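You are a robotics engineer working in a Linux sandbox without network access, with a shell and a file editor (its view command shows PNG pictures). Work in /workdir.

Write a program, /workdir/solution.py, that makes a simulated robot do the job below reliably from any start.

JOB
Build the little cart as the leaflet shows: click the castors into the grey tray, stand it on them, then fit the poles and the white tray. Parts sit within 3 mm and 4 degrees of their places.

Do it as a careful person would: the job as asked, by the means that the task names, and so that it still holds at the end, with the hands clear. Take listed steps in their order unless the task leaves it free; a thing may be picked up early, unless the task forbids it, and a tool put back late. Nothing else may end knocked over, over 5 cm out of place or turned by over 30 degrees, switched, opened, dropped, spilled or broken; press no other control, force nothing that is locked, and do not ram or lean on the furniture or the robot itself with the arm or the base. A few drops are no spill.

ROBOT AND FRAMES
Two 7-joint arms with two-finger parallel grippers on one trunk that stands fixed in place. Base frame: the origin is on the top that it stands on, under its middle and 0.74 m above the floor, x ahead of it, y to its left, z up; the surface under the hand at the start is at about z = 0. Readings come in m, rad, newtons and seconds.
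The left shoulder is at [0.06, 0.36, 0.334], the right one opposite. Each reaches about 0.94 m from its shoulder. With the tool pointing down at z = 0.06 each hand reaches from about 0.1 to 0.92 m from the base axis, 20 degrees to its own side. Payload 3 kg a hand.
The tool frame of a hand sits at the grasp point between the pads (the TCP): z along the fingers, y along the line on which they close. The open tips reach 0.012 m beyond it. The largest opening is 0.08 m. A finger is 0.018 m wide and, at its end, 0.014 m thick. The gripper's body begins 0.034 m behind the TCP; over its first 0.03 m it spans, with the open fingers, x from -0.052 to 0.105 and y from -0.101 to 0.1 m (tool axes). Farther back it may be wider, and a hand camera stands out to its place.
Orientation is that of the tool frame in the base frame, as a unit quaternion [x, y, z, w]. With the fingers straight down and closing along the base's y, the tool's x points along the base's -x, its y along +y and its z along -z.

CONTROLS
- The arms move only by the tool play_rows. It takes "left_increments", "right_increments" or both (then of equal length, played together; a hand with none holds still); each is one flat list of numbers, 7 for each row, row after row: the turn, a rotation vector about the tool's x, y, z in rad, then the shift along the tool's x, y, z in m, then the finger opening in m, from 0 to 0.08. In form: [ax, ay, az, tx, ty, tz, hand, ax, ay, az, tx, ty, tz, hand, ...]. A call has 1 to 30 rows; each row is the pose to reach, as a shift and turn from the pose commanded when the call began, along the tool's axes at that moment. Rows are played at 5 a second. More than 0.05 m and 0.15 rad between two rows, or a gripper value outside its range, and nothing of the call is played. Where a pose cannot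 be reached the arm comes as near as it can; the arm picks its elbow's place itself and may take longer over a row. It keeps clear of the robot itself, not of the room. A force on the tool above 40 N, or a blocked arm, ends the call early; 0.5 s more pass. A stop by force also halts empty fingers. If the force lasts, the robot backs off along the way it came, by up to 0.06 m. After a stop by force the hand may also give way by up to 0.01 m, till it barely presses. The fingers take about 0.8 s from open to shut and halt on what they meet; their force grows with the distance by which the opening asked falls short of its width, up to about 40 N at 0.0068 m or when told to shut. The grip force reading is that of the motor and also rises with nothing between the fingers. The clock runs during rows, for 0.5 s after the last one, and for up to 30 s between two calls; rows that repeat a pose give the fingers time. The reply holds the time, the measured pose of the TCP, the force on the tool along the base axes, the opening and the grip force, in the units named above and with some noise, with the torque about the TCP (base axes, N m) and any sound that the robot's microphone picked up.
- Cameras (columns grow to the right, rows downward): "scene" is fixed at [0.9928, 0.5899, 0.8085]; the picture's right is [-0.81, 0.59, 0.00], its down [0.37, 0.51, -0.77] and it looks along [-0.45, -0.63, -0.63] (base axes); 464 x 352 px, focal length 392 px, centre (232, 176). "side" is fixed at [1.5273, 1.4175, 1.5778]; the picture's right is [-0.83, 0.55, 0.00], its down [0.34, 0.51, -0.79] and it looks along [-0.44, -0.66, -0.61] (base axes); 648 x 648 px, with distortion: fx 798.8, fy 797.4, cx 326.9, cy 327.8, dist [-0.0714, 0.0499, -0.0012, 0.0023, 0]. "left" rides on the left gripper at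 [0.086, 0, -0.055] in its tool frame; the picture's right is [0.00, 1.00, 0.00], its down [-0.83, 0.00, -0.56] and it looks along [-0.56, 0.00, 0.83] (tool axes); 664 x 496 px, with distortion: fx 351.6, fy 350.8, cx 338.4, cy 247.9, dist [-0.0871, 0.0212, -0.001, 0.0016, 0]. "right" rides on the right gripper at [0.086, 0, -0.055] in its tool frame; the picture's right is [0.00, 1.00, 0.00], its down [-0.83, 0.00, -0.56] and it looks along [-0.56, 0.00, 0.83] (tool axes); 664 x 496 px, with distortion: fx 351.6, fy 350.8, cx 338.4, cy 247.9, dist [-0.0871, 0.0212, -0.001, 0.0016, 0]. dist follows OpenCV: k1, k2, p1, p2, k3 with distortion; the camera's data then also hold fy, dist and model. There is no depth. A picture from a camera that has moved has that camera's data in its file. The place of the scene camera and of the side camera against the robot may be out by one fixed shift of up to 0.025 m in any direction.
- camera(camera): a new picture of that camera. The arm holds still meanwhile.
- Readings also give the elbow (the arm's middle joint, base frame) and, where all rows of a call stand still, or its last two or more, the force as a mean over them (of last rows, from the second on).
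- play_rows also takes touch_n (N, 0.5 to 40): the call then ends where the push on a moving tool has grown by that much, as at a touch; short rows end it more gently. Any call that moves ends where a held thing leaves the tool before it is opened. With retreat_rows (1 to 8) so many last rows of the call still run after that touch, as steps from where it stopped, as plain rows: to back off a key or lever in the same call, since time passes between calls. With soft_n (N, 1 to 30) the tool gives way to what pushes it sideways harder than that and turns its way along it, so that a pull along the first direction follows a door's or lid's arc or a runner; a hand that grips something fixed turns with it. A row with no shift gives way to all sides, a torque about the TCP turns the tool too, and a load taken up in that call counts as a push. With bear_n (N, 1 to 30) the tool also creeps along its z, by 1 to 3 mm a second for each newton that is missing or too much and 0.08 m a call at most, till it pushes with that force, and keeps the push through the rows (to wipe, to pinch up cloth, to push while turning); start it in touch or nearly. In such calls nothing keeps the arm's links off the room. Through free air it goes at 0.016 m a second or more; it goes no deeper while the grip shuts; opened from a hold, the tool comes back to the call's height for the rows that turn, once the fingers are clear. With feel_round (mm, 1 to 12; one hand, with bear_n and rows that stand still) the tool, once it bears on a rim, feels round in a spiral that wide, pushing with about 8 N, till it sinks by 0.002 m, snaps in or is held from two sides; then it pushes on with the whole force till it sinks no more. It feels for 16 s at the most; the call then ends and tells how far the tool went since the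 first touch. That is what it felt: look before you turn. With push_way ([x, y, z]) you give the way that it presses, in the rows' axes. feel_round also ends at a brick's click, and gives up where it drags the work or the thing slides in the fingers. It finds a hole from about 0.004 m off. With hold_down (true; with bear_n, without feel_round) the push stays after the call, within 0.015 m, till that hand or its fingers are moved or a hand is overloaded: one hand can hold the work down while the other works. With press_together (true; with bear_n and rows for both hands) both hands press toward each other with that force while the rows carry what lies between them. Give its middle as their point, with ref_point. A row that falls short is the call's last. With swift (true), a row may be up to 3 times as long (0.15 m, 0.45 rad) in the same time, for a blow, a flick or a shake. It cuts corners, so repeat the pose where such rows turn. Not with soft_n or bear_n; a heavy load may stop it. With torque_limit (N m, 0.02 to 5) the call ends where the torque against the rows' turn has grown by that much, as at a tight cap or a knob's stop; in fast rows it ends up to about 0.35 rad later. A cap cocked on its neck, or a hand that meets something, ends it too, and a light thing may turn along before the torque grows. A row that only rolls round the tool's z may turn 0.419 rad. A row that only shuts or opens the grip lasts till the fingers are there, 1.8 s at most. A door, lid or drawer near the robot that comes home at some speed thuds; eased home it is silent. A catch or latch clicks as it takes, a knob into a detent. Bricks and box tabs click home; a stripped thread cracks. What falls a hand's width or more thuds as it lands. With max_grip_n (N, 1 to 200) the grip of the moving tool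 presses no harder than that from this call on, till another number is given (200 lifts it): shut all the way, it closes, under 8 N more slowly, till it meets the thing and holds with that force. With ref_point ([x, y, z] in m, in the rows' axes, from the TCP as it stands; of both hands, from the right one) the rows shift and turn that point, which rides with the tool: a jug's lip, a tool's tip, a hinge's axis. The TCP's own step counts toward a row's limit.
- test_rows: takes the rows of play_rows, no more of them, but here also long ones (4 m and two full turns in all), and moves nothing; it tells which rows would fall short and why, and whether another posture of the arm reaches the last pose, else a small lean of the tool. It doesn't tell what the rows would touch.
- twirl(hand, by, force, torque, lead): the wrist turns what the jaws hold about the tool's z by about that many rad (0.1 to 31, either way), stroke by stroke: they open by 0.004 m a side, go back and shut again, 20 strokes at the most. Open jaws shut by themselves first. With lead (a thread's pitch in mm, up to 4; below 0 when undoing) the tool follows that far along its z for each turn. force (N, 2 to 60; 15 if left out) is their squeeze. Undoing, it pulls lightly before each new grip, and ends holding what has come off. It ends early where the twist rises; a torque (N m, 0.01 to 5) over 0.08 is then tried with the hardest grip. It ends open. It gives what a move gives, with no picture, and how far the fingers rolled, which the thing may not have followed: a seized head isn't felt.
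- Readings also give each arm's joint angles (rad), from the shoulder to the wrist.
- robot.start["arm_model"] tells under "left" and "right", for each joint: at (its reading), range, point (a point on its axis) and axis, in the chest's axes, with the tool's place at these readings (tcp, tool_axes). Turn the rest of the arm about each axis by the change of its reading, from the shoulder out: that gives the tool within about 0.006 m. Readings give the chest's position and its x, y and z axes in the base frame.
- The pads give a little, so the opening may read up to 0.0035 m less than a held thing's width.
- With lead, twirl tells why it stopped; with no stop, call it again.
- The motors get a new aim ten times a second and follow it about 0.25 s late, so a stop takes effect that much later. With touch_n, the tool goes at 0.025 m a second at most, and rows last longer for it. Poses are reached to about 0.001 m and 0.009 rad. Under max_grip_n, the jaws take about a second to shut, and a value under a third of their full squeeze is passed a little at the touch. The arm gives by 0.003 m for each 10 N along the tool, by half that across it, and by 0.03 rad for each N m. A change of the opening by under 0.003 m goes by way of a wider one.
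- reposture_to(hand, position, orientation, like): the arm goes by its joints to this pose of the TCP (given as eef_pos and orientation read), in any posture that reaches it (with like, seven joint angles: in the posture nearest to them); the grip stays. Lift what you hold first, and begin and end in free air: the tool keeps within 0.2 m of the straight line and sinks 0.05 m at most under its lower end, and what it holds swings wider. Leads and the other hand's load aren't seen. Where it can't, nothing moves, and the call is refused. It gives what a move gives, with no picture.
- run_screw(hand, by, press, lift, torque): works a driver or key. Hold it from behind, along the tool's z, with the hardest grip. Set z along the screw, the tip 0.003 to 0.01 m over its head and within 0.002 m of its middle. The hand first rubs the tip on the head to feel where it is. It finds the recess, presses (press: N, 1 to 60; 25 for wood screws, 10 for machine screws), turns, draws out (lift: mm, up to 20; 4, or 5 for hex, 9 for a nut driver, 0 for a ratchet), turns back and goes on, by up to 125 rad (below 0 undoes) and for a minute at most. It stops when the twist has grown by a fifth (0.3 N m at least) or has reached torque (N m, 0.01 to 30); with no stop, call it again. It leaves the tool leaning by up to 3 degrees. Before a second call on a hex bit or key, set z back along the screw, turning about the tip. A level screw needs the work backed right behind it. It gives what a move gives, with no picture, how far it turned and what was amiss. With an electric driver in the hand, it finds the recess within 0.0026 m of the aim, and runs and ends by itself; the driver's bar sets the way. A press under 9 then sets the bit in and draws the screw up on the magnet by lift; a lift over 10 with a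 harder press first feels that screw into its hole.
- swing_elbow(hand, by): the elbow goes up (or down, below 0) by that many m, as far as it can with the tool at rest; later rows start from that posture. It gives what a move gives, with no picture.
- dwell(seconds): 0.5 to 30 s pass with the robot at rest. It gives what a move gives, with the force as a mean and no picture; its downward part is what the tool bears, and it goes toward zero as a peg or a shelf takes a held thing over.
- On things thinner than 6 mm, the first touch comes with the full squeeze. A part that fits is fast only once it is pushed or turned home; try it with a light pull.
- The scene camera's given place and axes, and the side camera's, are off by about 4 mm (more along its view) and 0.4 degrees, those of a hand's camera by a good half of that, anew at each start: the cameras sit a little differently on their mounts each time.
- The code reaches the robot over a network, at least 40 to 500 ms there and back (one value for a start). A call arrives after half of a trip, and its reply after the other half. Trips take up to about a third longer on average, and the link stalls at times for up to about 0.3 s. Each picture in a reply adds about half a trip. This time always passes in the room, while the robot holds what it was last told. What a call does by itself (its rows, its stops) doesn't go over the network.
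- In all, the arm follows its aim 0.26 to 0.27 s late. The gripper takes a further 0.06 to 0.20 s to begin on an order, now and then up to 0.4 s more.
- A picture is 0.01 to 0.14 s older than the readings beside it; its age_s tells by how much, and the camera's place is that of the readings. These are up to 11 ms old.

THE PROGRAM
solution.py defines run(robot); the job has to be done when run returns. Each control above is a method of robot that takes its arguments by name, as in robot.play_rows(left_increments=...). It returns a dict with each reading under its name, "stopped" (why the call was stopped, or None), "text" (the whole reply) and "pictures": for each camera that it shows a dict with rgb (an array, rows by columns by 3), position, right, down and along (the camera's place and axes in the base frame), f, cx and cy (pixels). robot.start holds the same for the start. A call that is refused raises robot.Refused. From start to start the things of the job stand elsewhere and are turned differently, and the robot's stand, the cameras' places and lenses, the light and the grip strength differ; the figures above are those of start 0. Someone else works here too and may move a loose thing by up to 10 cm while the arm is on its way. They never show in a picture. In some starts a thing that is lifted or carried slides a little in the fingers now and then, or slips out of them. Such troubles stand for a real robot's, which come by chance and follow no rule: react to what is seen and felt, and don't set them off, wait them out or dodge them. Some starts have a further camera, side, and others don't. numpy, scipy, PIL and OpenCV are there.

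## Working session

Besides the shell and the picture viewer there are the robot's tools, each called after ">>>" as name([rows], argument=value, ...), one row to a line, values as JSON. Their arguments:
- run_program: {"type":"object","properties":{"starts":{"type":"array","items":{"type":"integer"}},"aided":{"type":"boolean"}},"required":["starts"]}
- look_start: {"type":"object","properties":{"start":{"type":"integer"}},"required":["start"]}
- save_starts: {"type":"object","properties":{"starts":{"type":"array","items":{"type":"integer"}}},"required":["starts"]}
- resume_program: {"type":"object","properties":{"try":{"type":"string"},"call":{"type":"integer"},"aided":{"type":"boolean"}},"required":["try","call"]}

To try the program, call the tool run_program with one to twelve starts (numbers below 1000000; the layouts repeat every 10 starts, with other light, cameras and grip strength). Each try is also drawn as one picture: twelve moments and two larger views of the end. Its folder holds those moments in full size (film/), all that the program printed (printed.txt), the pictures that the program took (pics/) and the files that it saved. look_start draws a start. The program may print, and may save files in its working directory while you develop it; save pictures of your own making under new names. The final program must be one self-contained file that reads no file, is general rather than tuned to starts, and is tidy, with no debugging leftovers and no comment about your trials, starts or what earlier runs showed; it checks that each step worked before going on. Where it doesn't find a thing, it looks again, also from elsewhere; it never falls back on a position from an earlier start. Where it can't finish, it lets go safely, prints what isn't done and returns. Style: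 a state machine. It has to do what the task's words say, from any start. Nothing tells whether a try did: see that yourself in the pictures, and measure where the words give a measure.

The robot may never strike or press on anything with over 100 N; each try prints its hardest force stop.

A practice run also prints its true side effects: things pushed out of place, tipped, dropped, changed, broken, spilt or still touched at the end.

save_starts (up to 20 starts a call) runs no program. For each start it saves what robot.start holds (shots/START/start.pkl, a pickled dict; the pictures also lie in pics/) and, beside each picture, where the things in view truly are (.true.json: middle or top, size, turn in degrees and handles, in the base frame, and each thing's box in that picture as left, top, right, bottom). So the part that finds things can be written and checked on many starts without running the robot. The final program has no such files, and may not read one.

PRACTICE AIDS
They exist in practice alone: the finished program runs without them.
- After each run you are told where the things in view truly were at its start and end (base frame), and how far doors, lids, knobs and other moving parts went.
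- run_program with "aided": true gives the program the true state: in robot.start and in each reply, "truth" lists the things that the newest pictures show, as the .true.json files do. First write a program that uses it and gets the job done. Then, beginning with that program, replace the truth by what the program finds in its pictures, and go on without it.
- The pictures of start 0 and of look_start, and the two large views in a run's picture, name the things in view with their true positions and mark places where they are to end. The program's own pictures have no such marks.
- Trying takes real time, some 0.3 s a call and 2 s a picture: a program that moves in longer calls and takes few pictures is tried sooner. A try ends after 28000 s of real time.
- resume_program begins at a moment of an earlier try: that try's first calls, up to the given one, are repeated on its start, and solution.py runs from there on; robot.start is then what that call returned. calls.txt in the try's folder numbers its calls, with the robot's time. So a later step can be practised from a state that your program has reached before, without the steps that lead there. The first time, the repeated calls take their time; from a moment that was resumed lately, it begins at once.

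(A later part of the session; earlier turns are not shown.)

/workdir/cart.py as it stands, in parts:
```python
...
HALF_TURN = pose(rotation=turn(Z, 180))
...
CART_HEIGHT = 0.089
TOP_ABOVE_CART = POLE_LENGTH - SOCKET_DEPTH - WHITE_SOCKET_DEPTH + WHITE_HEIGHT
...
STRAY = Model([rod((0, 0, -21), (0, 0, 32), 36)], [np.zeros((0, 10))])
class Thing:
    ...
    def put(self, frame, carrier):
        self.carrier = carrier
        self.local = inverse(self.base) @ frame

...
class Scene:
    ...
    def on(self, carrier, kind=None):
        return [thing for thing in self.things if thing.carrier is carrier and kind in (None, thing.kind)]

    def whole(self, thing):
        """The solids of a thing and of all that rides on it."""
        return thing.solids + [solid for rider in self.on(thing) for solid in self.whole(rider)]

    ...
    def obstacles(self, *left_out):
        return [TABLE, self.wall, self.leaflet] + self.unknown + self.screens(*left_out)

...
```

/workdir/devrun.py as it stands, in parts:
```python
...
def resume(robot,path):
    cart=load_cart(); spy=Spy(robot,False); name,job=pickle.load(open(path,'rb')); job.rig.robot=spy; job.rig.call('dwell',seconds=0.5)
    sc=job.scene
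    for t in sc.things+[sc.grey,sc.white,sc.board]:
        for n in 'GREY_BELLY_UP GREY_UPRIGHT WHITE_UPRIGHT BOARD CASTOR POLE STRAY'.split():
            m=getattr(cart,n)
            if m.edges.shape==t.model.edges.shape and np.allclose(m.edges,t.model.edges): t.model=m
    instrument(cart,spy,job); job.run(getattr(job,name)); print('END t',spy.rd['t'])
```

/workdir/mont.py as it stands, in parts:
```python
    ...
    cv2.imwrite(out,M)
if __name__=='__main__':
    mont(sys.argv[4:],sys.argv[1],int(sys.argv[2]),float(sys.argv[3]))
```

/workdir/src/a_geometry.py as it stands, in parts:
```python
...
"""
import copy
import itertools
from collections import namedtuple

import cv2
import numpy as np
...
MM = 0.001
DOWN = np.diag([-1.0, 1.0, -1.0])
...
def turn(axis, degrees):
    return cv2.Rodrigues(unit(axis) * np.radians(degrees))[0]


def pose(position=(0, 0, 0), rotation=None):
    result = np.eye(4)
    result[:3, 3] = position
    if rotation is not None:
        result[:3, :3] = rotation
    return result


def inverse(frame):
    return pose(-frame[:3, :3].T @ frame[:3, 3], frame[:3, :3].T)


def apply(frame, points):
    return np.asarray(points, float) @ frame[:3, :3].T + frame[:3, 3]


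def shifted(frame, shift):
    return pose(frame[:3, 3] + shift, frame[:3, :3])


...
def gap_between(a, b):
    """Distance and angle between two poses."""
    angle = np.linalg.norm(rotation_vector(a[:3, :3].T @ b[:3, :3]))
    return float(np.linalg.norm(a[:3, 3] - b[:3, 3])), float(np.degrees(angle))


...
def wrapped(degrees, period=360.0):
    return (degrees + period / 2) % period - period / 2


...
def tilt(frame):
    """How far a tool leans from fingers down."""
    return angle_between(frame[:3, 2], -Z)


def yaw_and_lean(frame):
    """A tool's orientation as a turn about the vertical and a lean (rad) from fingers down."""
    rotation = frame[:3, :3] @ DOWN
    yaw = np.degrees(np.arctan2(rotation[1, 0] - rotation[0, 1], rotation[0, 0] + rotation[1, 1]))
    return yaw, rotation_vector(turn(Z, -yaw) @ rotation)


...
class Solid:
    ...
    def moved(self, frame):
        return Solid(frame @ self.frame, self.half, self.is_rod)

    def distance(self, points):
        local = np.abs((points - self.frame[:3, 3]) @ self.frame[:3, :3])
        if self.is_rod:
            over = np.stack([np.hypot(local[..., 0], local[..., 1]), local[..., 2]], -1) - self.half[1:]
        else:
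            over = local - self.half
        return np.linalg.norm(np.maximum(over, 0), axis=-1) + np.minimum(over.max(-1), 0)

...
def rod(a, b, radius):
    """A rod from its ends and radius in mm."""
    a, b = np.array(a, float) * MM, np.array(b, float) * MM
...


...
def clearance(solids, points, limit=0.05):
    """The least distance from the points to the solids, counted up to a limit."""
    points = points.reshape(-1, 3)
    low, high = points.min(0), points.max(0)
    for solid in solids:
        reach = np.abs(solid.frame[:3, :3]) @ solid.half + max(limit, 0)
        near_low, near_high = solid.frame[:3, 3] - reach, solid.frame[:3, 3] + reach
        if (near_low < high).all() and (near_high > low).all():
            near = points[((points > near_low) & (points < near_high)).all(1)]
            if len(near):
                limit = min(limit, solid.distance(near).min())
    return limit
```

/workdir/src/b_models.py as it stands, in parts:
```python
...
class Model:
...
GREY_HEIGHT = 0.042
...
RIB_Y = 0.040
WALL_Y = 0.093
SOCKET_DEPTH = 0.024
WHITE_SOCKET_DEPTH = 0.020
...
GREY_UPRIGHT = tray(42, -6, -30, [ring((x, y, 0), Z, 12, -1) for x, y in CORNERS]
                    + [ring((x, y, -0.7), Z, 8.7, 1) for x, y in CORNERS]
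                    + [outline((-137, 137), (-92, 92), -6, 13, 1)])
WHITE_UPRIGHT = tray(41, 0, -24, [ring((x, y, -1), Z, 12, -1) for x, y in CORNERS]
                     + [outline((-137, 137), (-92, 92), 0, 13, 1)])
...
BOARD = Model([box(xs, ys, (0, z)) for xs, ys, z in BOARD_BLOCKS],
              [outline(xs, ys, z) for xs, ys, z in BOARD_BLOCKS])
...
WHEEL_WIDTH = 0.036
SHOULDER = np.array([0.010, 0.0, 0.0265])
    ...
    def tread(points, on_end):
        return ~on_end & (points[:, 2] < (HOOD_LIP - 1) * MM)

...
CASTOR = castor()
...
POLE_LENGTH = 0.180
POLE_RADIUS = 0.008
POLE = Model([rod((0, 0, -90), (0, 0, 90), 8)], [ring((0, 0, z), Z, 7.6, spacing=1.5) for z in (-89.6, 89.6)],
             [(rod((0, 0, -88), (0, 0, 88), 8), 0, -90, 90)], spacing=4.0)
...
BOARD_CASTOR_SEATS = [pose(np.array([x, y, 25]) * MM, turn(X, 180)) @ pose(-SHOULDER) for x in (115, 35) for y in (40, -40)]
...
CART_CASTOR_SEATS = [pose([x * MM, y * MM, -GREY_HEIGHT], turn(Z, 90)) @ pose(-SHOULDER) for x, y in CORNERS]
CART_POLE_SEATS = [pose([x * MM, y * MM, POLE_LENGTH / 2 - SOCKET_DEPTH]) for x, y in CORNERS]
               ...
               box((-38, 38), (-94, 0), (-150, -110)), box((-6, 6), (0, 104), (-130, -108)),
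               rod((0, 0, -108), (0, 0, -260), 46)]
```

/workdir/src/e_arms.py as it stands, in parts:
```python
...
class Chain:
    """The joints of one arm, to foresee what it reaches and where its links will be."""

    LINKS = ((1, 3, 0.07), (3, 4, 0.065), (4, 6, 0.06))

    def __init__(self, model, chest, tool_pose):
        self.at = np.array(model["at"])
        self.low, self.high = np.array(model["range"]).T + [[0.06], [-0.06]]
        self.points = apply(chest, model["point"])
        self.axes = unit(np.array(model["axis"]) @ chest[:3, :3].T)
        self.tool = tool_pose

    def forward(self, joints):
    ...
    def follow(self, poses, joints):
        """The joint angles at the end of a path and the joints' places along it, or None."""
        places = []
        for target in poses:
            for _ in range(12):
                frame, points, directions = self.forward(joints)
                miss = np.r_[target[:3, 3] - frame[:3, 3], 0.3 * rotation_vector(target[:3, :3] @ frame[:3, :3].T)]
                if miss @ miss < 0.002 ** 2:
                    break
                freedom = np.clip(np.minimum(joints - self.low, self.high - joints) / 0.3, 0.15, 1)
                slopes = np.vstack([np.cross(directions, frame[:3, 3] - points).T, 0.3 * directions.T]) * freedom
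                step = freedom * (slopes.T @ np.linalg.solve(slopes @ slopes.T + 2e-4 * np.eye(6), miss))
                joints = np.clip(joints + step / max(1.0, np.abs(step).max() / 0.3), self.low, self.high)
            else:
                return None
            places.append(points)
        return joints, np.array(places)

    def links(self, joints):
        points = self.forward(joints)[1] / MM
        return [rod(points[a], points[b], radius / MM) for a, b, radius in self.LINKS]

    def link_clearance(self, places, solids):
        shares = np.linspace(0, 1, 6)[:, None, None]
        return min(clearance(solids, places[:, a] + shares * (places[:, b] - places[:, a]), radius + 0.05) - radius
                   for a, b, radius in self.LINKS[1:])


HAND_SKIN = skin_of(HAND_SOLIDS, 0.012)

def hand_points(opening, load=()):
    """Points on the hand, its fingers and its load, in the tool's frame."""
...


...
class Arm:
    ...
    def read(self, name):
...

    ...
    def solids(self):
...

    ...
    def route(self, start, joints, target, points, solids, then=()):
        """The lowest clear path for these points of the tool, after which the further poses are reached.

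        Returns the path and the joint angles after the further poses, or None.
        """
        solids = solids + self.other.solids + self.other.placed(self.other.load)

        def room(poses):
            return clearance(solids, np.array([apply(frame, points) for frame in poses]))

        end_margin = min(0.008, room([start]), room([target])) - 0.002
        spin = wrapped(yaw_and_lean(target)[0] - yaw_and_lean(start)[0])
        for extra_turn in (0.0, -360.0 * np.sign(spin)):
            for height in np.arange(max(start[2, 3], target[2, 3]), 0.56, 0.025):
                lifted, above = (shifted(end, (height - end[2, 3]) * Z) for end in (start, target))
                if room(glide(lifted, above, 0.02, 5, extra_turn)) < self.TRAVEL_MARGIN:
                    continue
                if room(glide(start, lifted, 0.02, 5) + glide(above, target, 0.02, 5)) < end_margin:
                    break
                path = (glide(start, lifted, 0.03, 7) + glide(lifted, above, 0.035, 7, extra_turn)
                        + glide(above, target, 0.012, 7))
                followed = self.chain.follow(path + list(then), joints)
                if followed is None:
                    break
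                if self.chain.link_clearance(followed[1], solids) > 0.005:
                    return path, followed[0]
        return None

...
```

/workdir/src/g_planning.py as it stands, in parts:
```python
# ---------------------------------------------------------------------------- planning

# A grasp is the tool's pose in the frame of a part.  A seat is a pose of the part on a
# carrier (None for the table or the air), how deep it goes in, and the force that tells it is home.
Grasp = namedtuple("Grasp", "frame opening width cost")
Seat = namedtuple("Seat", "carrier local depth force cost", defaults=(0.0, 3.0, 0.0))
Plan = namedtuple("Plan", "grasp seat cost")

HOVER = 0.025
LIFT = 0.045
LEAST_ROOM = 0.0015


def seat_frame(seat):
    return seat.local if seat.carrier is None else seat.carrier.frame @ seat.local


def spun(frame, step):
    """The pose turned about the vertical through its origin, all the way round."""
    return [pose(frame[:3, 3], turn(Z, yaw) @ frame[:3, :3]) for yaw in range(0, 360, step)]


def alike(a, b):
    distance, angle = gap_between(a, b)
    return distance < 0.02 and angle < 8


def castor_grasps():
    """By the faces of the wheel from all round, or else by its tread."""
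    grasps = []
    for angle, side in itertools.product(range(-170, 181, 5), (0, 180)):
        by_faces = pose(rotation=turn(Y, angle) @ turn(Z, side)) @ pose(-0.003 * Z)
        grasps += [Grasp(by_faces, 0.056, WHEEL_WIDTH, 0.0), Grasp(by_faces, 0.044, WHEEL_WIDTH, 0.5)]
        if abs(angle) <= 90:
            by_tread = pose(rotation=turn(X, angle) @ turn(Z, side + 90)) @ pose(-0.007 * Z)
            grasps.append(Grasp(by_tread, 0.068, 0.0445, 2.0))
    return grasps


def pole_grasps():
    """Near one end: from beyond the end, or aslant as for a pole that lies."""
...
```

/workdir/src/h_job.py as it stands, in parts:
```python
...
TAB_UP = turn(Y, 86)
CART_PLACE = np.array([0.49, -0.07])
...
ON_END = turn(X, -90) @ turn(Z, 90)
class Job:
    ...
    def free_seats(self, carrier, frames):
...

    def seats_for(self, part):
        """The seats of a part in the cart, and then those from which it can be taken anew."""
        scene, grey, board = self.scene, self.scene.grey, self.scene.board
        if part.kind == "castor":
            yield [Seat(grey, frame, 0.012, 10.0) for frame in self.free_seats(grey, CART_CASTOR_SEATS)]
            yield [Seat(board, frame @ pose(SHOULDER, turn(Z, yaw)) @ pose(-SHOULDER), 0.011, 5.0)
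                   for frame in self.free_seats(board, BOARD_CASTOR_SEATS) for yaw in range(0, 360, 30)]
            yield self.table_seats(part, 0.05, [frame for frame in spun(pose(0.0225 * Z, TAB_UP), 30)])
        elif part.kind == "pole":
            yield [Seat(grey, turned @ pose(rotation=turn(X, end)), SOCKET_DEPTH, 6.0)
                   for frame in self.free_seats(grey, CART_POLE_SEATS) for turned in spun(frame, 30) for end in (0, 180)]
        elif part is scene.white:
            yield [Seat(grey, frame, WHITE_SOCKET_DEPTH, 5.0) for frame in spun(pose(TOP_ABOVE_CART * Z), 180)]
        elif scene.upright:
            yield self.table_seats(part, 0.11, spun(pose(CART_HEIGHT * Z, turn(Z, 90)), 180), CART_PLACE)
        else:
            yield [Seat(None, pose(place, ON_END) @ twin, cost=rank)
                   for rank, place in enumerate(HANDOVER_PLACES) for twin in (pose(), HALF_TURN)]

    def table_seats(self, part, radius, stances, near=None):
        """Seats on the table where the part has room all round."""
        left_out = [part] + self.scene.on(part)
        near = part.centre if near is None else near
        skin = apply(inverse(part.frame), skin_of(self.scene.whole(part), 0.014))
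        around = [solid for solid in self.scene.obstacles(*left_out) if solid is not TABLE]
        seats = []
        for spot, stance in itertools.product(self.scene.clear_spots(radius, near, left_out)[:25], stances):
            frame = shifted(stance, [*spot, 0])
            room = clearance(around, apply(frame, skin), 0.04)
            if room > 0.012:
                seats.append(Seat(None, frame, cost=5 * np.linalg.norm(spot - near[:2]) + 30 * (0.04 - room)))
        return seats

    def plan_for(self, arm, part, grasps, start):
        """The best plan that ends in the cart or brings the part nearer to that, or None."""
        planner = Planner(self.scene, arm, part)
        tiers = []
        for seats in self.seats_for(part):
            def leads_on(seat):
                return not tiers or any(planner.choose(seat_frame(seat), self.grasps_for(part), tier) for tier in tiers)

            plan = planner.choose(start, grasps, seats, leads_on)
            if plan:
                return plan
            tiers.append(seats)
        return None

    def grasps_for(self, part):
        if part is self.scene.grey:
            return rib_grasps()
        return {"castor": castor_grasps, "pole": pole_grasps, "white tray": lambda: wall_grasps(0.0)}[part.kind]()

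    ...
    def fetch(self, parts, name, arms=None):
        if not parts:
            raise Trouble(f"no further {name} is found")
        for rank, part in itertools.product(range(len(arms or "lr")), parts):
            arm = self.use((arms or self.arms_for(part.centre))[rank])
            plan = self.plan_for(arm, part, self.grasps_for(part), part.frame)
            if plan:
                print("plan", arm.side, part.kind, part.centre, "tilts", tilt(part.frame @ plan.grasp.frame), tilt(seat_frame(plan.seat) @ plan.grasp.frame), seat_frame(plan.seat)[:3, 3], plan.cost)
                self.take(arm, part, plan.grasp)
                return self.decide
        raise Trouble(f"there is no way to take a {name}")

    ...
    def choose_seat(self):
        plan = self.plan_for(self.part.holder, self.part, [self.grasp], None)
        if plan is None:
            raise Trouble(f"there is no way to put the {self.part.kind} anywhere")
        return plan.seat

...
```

```bash
cd /workdir; python - <<'E'
import re
def sub(path,a,b,count=1):
    s=open(path).read(); assert a in s,(path,a); open(path,'w').write(s.replace(a,b,count))
def between(path,a,b,new):
    s=open(path).read(); i=s.index(a); j=s.index(b,i) if b else len(s); open(path,'w').write(s[:i]+new+s[j:])
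g='src/a_geometry.py'
sub(g,"import copy\nimport itertools\nfrom collections import namedtuple\n","import copy\nimport itertools\nfrom collections import namedtuple\nfrom functools import cached_property\n")
sub(g,"    def distance(self, points):\n",'''    @cached_property
    def bounds(self):
        reach = np.abs(self.frame[:3, :3]) @ self.half
        return np.array([self.frame[:3, 3] - reach, self.frame[:3, 3] + reach])

    def distance(self, points):
''')
between(g,"    points = points.reshape(-1, 3)\n    low, high",None,'''    points = points.reshape(-1, 3)
    columns = np.ascontiguousarray(points.T)
    bounds = np.array([solid.bounds for solid in solids])
    gaps = np.maximum(bounds[:, 0] - columns.max(1), columns.min(1) - bounds[:, 1]).max(1)
    for k in np.argsort(gaps):
        reach = max(limit, 0)
        if gaps[k] > reach:
            break
        near = ((columns > bounds[k, 0, :, None] - reach) & (columns < bounds[k, 1, :, None] + reach)).all(0)
        if near.any():
            limit = min(limit, solids[k].distance(points[near]).min())
    return limit


''')
sub('src/b_models.py',"rod((0, 0, -108), (0, 0, -260), 46)]","rod((0, 0, -108), (0, 0, -295), 47)]")
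e='src/e_arms.py'
sub(e,"    LINKS = ((1, 3, 0.07), (3, 4, 0.065), (4, 6, 0.06))\n",'''    # Balls that cover the forearm: from the wrist's middle, along the forearm and along the wrist's axis.
    FOREARM = np.array([(-0.37, 0), (-0.31, 0), (-0.25, 0), (-0.19, 0.03), (-0.13, 0.06), (-0.065, 0.075),
                        (0, 0.08), (0, 0.035), (0, -0.005)])
    RADIUS = 0.065
''')
sub(e,'''"""The joint angles at the end of a path and the joints' places along it, or None."""''','''"""The joint angles at the end of a path and the forearm's places along it, or None."""''')
sub(e,"            places.append(points)\n","            places.append(points[4] + self.FOREARM @ directions[4:6])\n")
between(e,"    def links(self, joints):","HAND_SKIN",'''    def links(self, joints):
        _, points, directions = self.forward(joints)
        spine = np.vstack([points[1:4], points[4] + self.FOREARM[[0, 2, 4, 6]] @ directions[4:6]]) / MM
        wrist = (points[4] + np.outer((-0.055, 0.13), directions[5])) / MM
        return [rod(a, b, self.RADIUS / MM) for a, b in (*zip(spine, spine[1:]), wrist)]


''')
sub(e,"                if self.chain.link_clearance(followed[1], solids) > 0.005:\n","                if clearance(solids, followed[1], 0.1) > Chain.RADIUS + 0.01:\n")
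open('src/g_planning.py','w').write('''# ---------------------------------------------------------------------------- planning

# A grasp is the tool's pose in the frame of a part.  A seat is a pose of the part on a
# carrier (None for the table or the air), how deep it goes in, and the force that tells it is home.
Grasp = namedtuple("Grasp", "frame opening width cost")
Seat = namedtuple("Seat", "carrier local depth force cost", defaults=(0.0, 3.0, 0.0))
Plan = namedtuple("Plan", "grasp seat")

HOVER = 0.025
LIFT = 0.045


def seat_frame(seat):
    return seat.local if seat.carrier is None else seat.carrier.frame @ seat.local


def spun(frame, step):
    """The pose turned about the vertical through its origin, all the way round."""
    return [pose(frame[:3, 3], turn(Z, yaw) @ frame[:3, :3]) for yaw in range(0, 360, step)]


def alike(a, b):
    distance, angle = gap_between(a, b)
    return distance < 0.02 and angle < 12


def castor_grasps():
    """By the faces of the wheel from all round, or else by its tread."""
    grasps = []
    for angle, side in itertools.product(range(-170, 181, 10), (0, 180)):
        by_faces = pose(rotation=turn(Y, angle) @ turn(Z, side))
        grasps += [Grasp(by_faces @ pose(0.005 * Z), 0.056, WHEEL_WIDTH, 0.0),
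                   Grasp(by_faces @ pose(-0.002 * Z), 0.056, WHEEL_WIDTH, 0.3),
                   Grasp(by_faces @ pose(-0.006 * Z), 0.044, WHEEL_WIDTH, 1.0)]
        if abs(angle) <= 90:
            by_tread = pose(rotation=turn(X, angle) @ turn(Z, side + 90)) @ pose(-0.005 * Z)
            grasps.append(Grasp(by_tread, 0.068, 0.0445, 2.0))
    return grasps


def pole_grasps():
    """Near one end: from beyond the end, or aslant as for a pole that lies."""
    grasps = []
    for end, spin in itertools.product((0, 180), range(0, 360, 30)):
        near_end = pose(rotation=turn(Y, end) @ turn(Z, spin)) @ pose((POLE_LENGTH / 2 - 0.026) * Z)
        grasps.append(Grasp(near_end @ pose(rotation=DOWN), 0.036, 2 * POLE_RADIUS, 0.0))
        for angle, side in itertools.product((60, 75, 90), (0, 180)):
            aslant = near_end @ pose(rotation=turn(Y, angle) @ DOWN @ turn(Z, side)) @ pose(-0.0075 * Z)
            grasps.append(Grasp(aslant, 0.03, 2 * POLE_RADIUS, 1.0))
    return grasps


def rib_grasps():
    """A tray that lies belly up, by one of its ribs."""
    return [Grasp(pose([along, side * RIB_Y, -GREY_HEIGHT - 0.0015], turn(Z, yaw)), 0.03, 0.004, 30 * abs(along))
            for along, side, yaw in itertools.product((0, -0.008, 0.008), (-1, 1), (0, 180))]


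def wall_grasps(rim):
    """A tray by the middle of a long wall, from its open side."""
    return [Grasp(pose([0, side * WALL_Y, rim - 0.006], turn(Z, yaw) @ DOWN), 0.036, 0.0035, 0.0)
            for side, yaw in itertools.product((-1, 1), (0, 180))]


class Planner:
    """Chooses a grasp and a seat for a part so that the hand has room at both and gets there.

    The seats come in tiers.  The first holds those where the part is to end; from a seat of a
    later tier it has to be taken anew, for a seat of an earlier one.
    """

    MOST_ROUTES = 20

    def __init__(self, scene, arm, part, grasps, tiers, most_tilt):
        self.arm, self.tiers, self.most_tilt = arm, tiers, most_tilt
        self.own = [solid.moved(inverse(part.frame)) for solid in scene.whole(part)]
        self.around = scene.obstacles(part, *scene.on(part))
        self.hands = {}
        self.grasps = [g for g in grasps if clearance(self.own, apply(g.frame, self.hand(g)), 0.01) > 0.0005]
        self.tables = []

    def hand(self, grasp):
        if grasp.opening not in self.hands:
            self.hands[grasp.opening] = hand_points(grasp.opening)
        return self.hands[grasp.opening]

    def strain(self, grasp, frame):
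        """A cost that grows as the open hand leans or gets less room, with the part at this pose."""
        frame = frame @ grasp.frame
        if -frame[2, 2] < np.cos(np.radians(self.most_tilt)):
            return np.inf
        room = clearance(self.around, apply(frame, self.hand(grasp)), 0.014)
        return np.inf if room < 0.0015 else ((0.014 - room) / 0.009) ** 2 + (tilt(frame) / 45) ** 2

    def table(self, tier):
        """For the seats of a tier: the strains by seat and grasp, and the cost of going on from each seat."""
        while len(self.tables) <= tier:
            seats = self.tiers[len(self.tables)]
            strains = np.array([[self.strain(grasp, frame) for grasp in self.grasps] for frame in map(seat_frame, seats)])
            strains = strains.reshape(len(seats), len(self.grasps))
            onward = np.array([seat.cost for seat in seats], float)
            if self.tables:
                ends = np.vstack([earlier + cost[:, None] for earlier, cost in self.tables]).min(0, initial=np.inf)
                onward += 2 + (strains + ends + [grasp.cost for grasp in self.grasps]).min(1, initial=np.inf)
            self.tables.append((strains, onward))
        return self.tables[tier]

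    def reaches(self, start, grasp, seat):
        """Whether the arm gets to the part, unless it holds it already, and from there to the seat."""
        arm, here, there = self.arm, self.arm.aim, seat_frame(seat) @ grasp.frame
        joints = arm.joints
        if start is not None:
            pick = start @ grasp.frame
            above = shifted(pick, LIFT * Z)
            route = arm.route(here, joints, above, self.hand(grasp), self.around, [pick, above])
            if route is None:
                return False
            here, joints = above, route[1]
        load = hand_points(grasp.width, [solid.moved(inverse(grasp.frame)) for solid in self.own])
        return bool(arm.route(here, joints, shifted(there, (seat.depth + HOVER) * Z), load, self.around, [there]))

    def options(self, tier, start, held):
        """The plans for a tier that leave the hand room, the cheapest first."""
        seats = self.tiers[tier]
        if held:
            grasps, costs = [held], np.array([[self.strain(held, seat_frame(seat))] for seat in seats]).reshape(-1, 1)
            onward = self.table(tier)[1] if tier else np.array([seat.cost for seat in seats], float)
        else:
            grasps, (costs, onward) = self.grasps, self.table(tier)
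            costs = costs + [grasp.cost + self.strain(grasp, start) for grasp in grasps]
        costs, now, options = costs + onward[:, None], yaw_and_lean(self.arm.aim)[0], []
        for s, g in zip(*np.nonzero(costs < costs.min(initial=np.inf) + 4)):
            ends = [frame @ grasps[g].frame for frame in (start, seat_frame(seats[s])) if frame is not None]
            turns = np.abs(wrapped(np.diff([now] + [yaw_and_lean(end)[0] for end in ends]))).sum()
            options.append((costs[s, g] + turns / 900, Plan(grasps[g], seats[s]), ends))
        return [option[1:] for option in sorted(options, key=lambda option: option[0])]

    def choose(self, start=None, held=None, tiers=None):
        """The best plan for the part, which lies at a start pose or is held by a grasp; or None."""
        for tier in range(len(self.tiers) if tiers is None else tiers):
            refused, dead_ends = [], []
            for plan, ends in self.options(tier, start, held):
                if any(seat is plan.seat for seat in dead_ends) or any(all(map(alike, ends, other)) for other in refused):
                    continue
                if not self.reaches(start, *plan):
                    refused.append(ends)
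                elif tier and not self.choose(seat_frame(plan.seat), tiers=tier):
                    dead_ends.append(plan.seat)
                else:
                    return plan
                if len(refused) + 4 * len(dead_ends) > self.MOST_ROUTES:
                    break
        return None


''')
j='src/h_job.py'
between(j,"    def seats_for(self, part):","    def table_seats",'''    def seats_for(self, part):
        """The seats of a part in the cart, and then those from which it can be taken anew."""
        scene, grey, board = self.scene, self.scene.grey, self.scene.board
        if part.kind == "castor":
            return [[Seat(grey, frame, 0.012, 10.0, 2 * (grey.frame @ frame)[0, 3])
                     for frame in self.free_seats(grey, CART_CASTOR_SEATS)],
                    [Seat(board, frame @ pose(SHOULDER, turn(Z, yaw)) @ pose(-SHOULDER), 0.011, 5.0)
                     for frame in self.free_seats(board, BOARD_CASTOR_SEATS) for yaw in range(0, 360, 30)],
                    self.table_seats(part, 0.05, spun(pose(0.0225 * Z, TAB_UP), 45))]
        if part.kind == "pole":
            return [[Seat(grey, turned @ pose(rotation=turn(X, end)), SOCKET_DEPTH, 6.0, 2 * (grey.frame @ frame)[0, 3])
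                     for frame in self.free_seats(grey, CART_POLE_SEATS) for turned in spun(frame, 30) for end in (0, 180)]]
        if part is scene.white:
            return [[Seat(grey, frame, WHITE_SOCKET_DEPTH, 5.0) for frame in spun(pose(TOP_ABOVE_CART * Z), 180)]]
        if scene.upright:
            return [self.table_seats(part, 0.11, spun(pose(CART_HEIGHT * Z, turn(Z, 90)), 180), CART_PLACE)]
        return [[Seat(None, pose(place, ON_END) @ twin, cost=rank)
                 for rank, place in enumerate(HANDOVER_PLACES) for twin in (pose(), HALF_TURN)]]

''')
between(j,"    def plan_for(","    def grasps_for",'''    def planner(self, arm, part):
        most_tilt = 56 if part.kind == "castor" else 95
        return Planner(self.scene, arm, part, self.grasps_for(part), self.seats_for(part), most_tilt)

''')
sub(j,"plan = self.plan_for(arm, part, self.grasps_for(part), part.frame)","plan = self.planner(arm, part).choose(part.frame)")
sub(j,", seat_frame(plan.seat)[:3, 3], plan.cost)",", seat_frame(plan.seat)[:3, 3])")
sub(j,"plan = self.plan_for(self.part.holder, self.part, [self.grasp], None)","plan = self.planner(self.part.holder, self.part).choose(held=self.grasp)")
E
cat > t7.py <<'E'
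from off import *
import sys
sys.modules['cart']=cart
def state(path):
    name,job=pickle.load(open('runs/'+path,'rb')); sc=job.scene
    for t in sc.things+[sc.grey,sc.white,sc.board]:
        for n in 'GREY_BELLY_UP GREY_UPRIGHT WHITE_UPRIGHT BOARD CASTOR POLE STRAY'.split():
            m=getattr(cart,n)
            if m.edges.shape==t.model.edges.shape and np.allclose(m.edges,t.model.edges): t.model=m
    return job
def show(job,arm,part):
    t=time.time(); pl=job.planner(arm,part); t1=time.time(); plan=pl.choose(part.frame)
    print(arm.side,part.kind,part.centre,part.frame[:3,2],'time',round(t1-t,1),round(time.time()-t1,1),[len(x) for x in pl.tiers],len(pl.grasps))
    if plan:
        a,b=part.frame@plan.grasp.frame,seat_frame(plan.seat)@plan.grasp.frame
        print('   tilts',round(tilt(a)),round(tilt(b)),'yaws',round(yaw_and_lean(a)[0]),round(yaw_and_lean(b)[0]),plan.grasp[1:],'seat',getattr(plan.seat.carrier,'kind',None),seat_frame(plan.seat)[:3,3],seat_frame(plan.seat)[:3,2])
    return plan
if __name__=='__main__':
    job=state('019_start0/state131.pkl')
    for part in job.scene.on(None,'castor')+job.scene.on(job.scene.board,'castor'):
        for k in range(3):
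            plan=show(job,job.right,part)
            if not plan or plan.seat.carrier is job.scene.grey: break
            part.put(seat_frame(plan.seat),plan.seat.carrier)
E
python t7.py
```

```text
right castor [ 0.5576 -0.5261  0.0215] [ 0.8829 -0.4643  0.0698] time 0.2 52.1 [3, 36, 200] 246
right castor [ 0.5305 -0.3646  0.0525] [ 0.0011 -0.0044 -1.    ] time 0.2 0.5 [3, 36, 200] 246
   tilts 10 10 yaws -176 174 (0.056, 0.036, 0.0) seat grey tray [0.383  0.0604 0.0686] [ 0.0001  0.0001 -1.    ]
```

```bash
cd /workdir; cat > t8.py <<'E'
from t7 import *
job=state('019_start0/state131.pkl')
part=job.scene.on(None,'castor')[0]
pl=job.planner(job.right,part)
print(len(pl.hand(pl.grasps[0])),len(pl.around))
for k in range(3):
    t=time.time(); S,o=pl.table(k); print(k,round(time.time()-t,1),np.isfinite(S).sum(),np.isfinite(o).sum(),np.sort(o)[:5])
st=np.array([pl.strain(g,part.frame) for g in pl.grasps])
for g,s,e in zip(pl.grasps,st,pl.table(0)[0].min(0)):
    if np.isfinite(s) and g.cost==0.3: print('start',round(tilt(part.frame@g.frame)),round(yaw_and_lean(part.frame@g.frame)[0]),round(s,2),e)
S=pl.table(0)[0]
for i,seat in enumerate(pl.tiers[0]):
    print(seat_frame(seat)[:3,3],[(round(tilt(seat_frame(seat)@g.frame)),round(yaw_and_lean(seat_frame(seat)@g.frame)[0]),round(s,1)) for g,s in zip(pl.grasps,S[i]) if np.isfinite(s) and g.cost==0.3])
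for k in range(3):
    t=time.time(); op=pl.options(k,part.frame,None); print(k,len(op),time.time()-t)
    for plan,ends in op[:6]:
        t=time.time(); print('  ',seat_frame(plan.seat)[:3,3],seat_frame(plan.seat)[:3,2],[(round(tilt(e)),round(yaw_and_lean(e)[0])) for e in ends],pl.reaches(part.frame,*plan),round(time.time()-t,2))
E
python t8.py
```

```text
2786 38
0 0.2 238 3 [0.7661 1.0256 1.0801]
1 2.1 2047 36 [2.9173 2.9173 2.9173 2.9173 2.9173]
2 10.4 5156 58 [7.4708 7.491  7.5379 7.5379 7.5436]
[0.383  0.0604 0.0686] [(50, -6, np.float64(1.2)), (40, 174, np.float64(0.9)), (40, -6, np.float64(0.8)), (30, 174, np.float64(0.4)), (30, -6, np.float64(0.4)), (20, 174, np.float64(0.2)), (20, -6, np.float64(0.2)), (10, 174, np.float64(0.0)), (10, -6, np.float64(0.0)), (0, 174, np.float64(0.0)), (0, -6, np.float64(0.0)), (10, 174, np.float64(0.0)), (10, -6, np.float64(0.0)), (20, 174, np.float64(0.2)), (20, -6, np.float64(0.2)), (30, 174, np.float64(0.4)), (30, -6, np.float64(1.1))]
[0.5401 0.043  0.0687] [(50, 174, np.float64(1.2)), (50, -6, np.float64(1.2)), (40, 174, np.float64(0.8)), (40, -6, np.float64(0.8)), (30, 174, np.float64(0.4)), (30, -6, np.float64(0.4)), (20, 174, np.float64(0.2)), (20, -6, np.float64(0.2)), (10, 174, np.float64(0.0)), (10, -6, np.float64(0.0)), (0, 174, np.float64(0.0)), (0, -6, np.float64(0.0)), (10, 174, np.float64(0.0)), (10, -6, np.float64(0.0)), (20, 174, np.float64(0.2)), (20, -6, np.float64(0.2)), (30, 174, np.float64(0.4)), (30, -6, np.float64(0.4)), (40, 174, np.float64(0.8)), (40, -6, np.float64(1.3)), (50, 174, np.float64(1.2))]
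[ 0.5128 -0.2035  0.0686] [(50, 174, np.float64(1.2)), (50, -6, np.float64(1.2)), (40, 174, np.float64(0.8)), (40, -6, np.float64(0.8)), (30, 174, np.float64(0.4)), (30, -6, np.float64(0.4)), (20, 174, np.float64(0.2)), (20, -6, np.float64(0.2)), (10, 174, np.float64(0.0)), (10, -6, np.float64(0.0)), (0, 174, np.float64(0.0)), (0, -6, np.float64(0.0)), (10, 174, np.float64(0.0)), (10, -6, np.float64(0.0)), (20, 174, np.float64(0.2)), (20, -6, np.float64(0.2)), (30, 174, np.float64(0.4)), (30, -6, np.float64(1.3)), (40, 174, np.float64(0.8)), (40, -6, np.float64(1.3)), (50, 174, np.float64(1.2))]
0 0 0.05235457420349121
1 0 0.053713321685791016
2 351 0.1294536590576172
   [ 0.54   -0.57    0.0225] [-0.7054 -0.7054  0.0698] [(4, 152), (4, 45)] False 1.83
   [ 0.62   -0.57    0.0225] [-0.9976  0.      0.0698] [(4, 152), (4, 0)] False 1.78
   [ 0.54   -0.57    0.0225] [-0.7054 -0.7054  0.0698] [(6, 152), (6, 45)] False 1.68
   [ 0.54   -0.57    0.0225] [-0.7054 -0.7054  0.0698] [(4, -28), (4, -135)] False 2.01
   [ 0.62   -0.57    0.0225] [-0.9976  0.      0.0698] [(6, 152), (6, 0)] False 1.59
   [ 0.54   -0.61    0.0225] [-0.     -0.9976  0.0698] [(4, -28), (4, -90)] False 2.13
```

```bash
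cd /workdir; cat t1.py t2.py; cat > ed.py <<'E'
def sub(path,a,b,count=1):
    path='/workdir/src/'+path; s=open(path).read(); assert a in s,(path,a); open(path,'w').write(s.replace(a,b,count))
def between(path,a,b,new):
    path='/workdir/src/'+path; s=open(path).read(); i=s.index(a); j=s.index(b,i) if b else len(s); open(path,'w').write(s[:i]+new+s[j:])
A,B,C,D,E,F,G,H='a_geometry.py b_models.py c_pictures.py d_search.py e_arms.py f_scene.py g_planning.py h_job.py'.split()
E
```

```text
from off import *
cal=pickle.load(open('v/cal.pkl','rb'))
ims=[]; rng=np.random.default_rng(1); print(len(CASTOR_PAINT))
for s in range(10):
    pics,l=load(f'008_start{s}',cal[s][0])
    S=[p for p in pics if p.tag=='survey']
    for h in l: l[h].learn_colours([p for p in S if p.hand==h])
    loose=[t for t in truths(pics,'castor') if t['centre'][2]<0.03]
    C=[p for p in pics if p.tag=='castor']
    for k in range(0,len(C),2):
        p=C[k]
        c=min(loose,key=lambda t:np.linalg.norm(p.project(np.array(t['centre']))-p.centre))
        near=np.array(c['centre'])+rng.normal(size=3)*0.005; near[2]=0.021
        B=cal[s][3]; scr=[q for h in BOARD_POLE_HOLES for q in POLE.at(pose(apply(B,h)+0.06*Z))]+BOARD.at(B)
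        t=time.time(); F=locate_castor(near,C[k:k+2],scr); T=F[0]
        print(s,c['centre'],c['yaw'],c['tilt'],'|',np.round(apply(T,[0,0,0.009]),4),round(heading(T[:3,1]),1),round(angle_between(T[:3,2],Z),1),round(angle_between(T[:3,1],Z),1),round(F[1],2),round(locate_castor(near+[0.0,0.0,0],C[k:k+1],scr)[1],2),round(locate_castor(np.array([0.5,-0.1,0.05]),S[:1],scr)[1],2),round(time.time()-t,1))
        for p in C[k:k+2]:
            ims.append(cv2.resize(draw(p,[(CASTOR,T)],3,50,screens=scr),(230,230)))
mont(ims,'v/a.png',8)
from off import *
cal=pickle.load(open('v/cal.pkl','rb'))
for s in range(10):
    pics,l=load(f'008_start{s}')
    S=[p for p in pics if p.tag=='survey']
    for h in l: l[h].learn_colours([p for p in S if p.hand==h])
    t=time.time(); sc=Scene()
    try: sc.update(S)
    except Trouble as e: print(e)
    print(s,round(time.time()-t,1),[(th.kind,th.centre[:2].round(3).tolist()) if th.kind not in('pole','castor') else th.kind[0] for th in sc.things],[(desc(q.frame),q.half) for q in sc.room[2:]],[(t['centre'],t['yaw']) for t in truths(pics,'leaf')])
```

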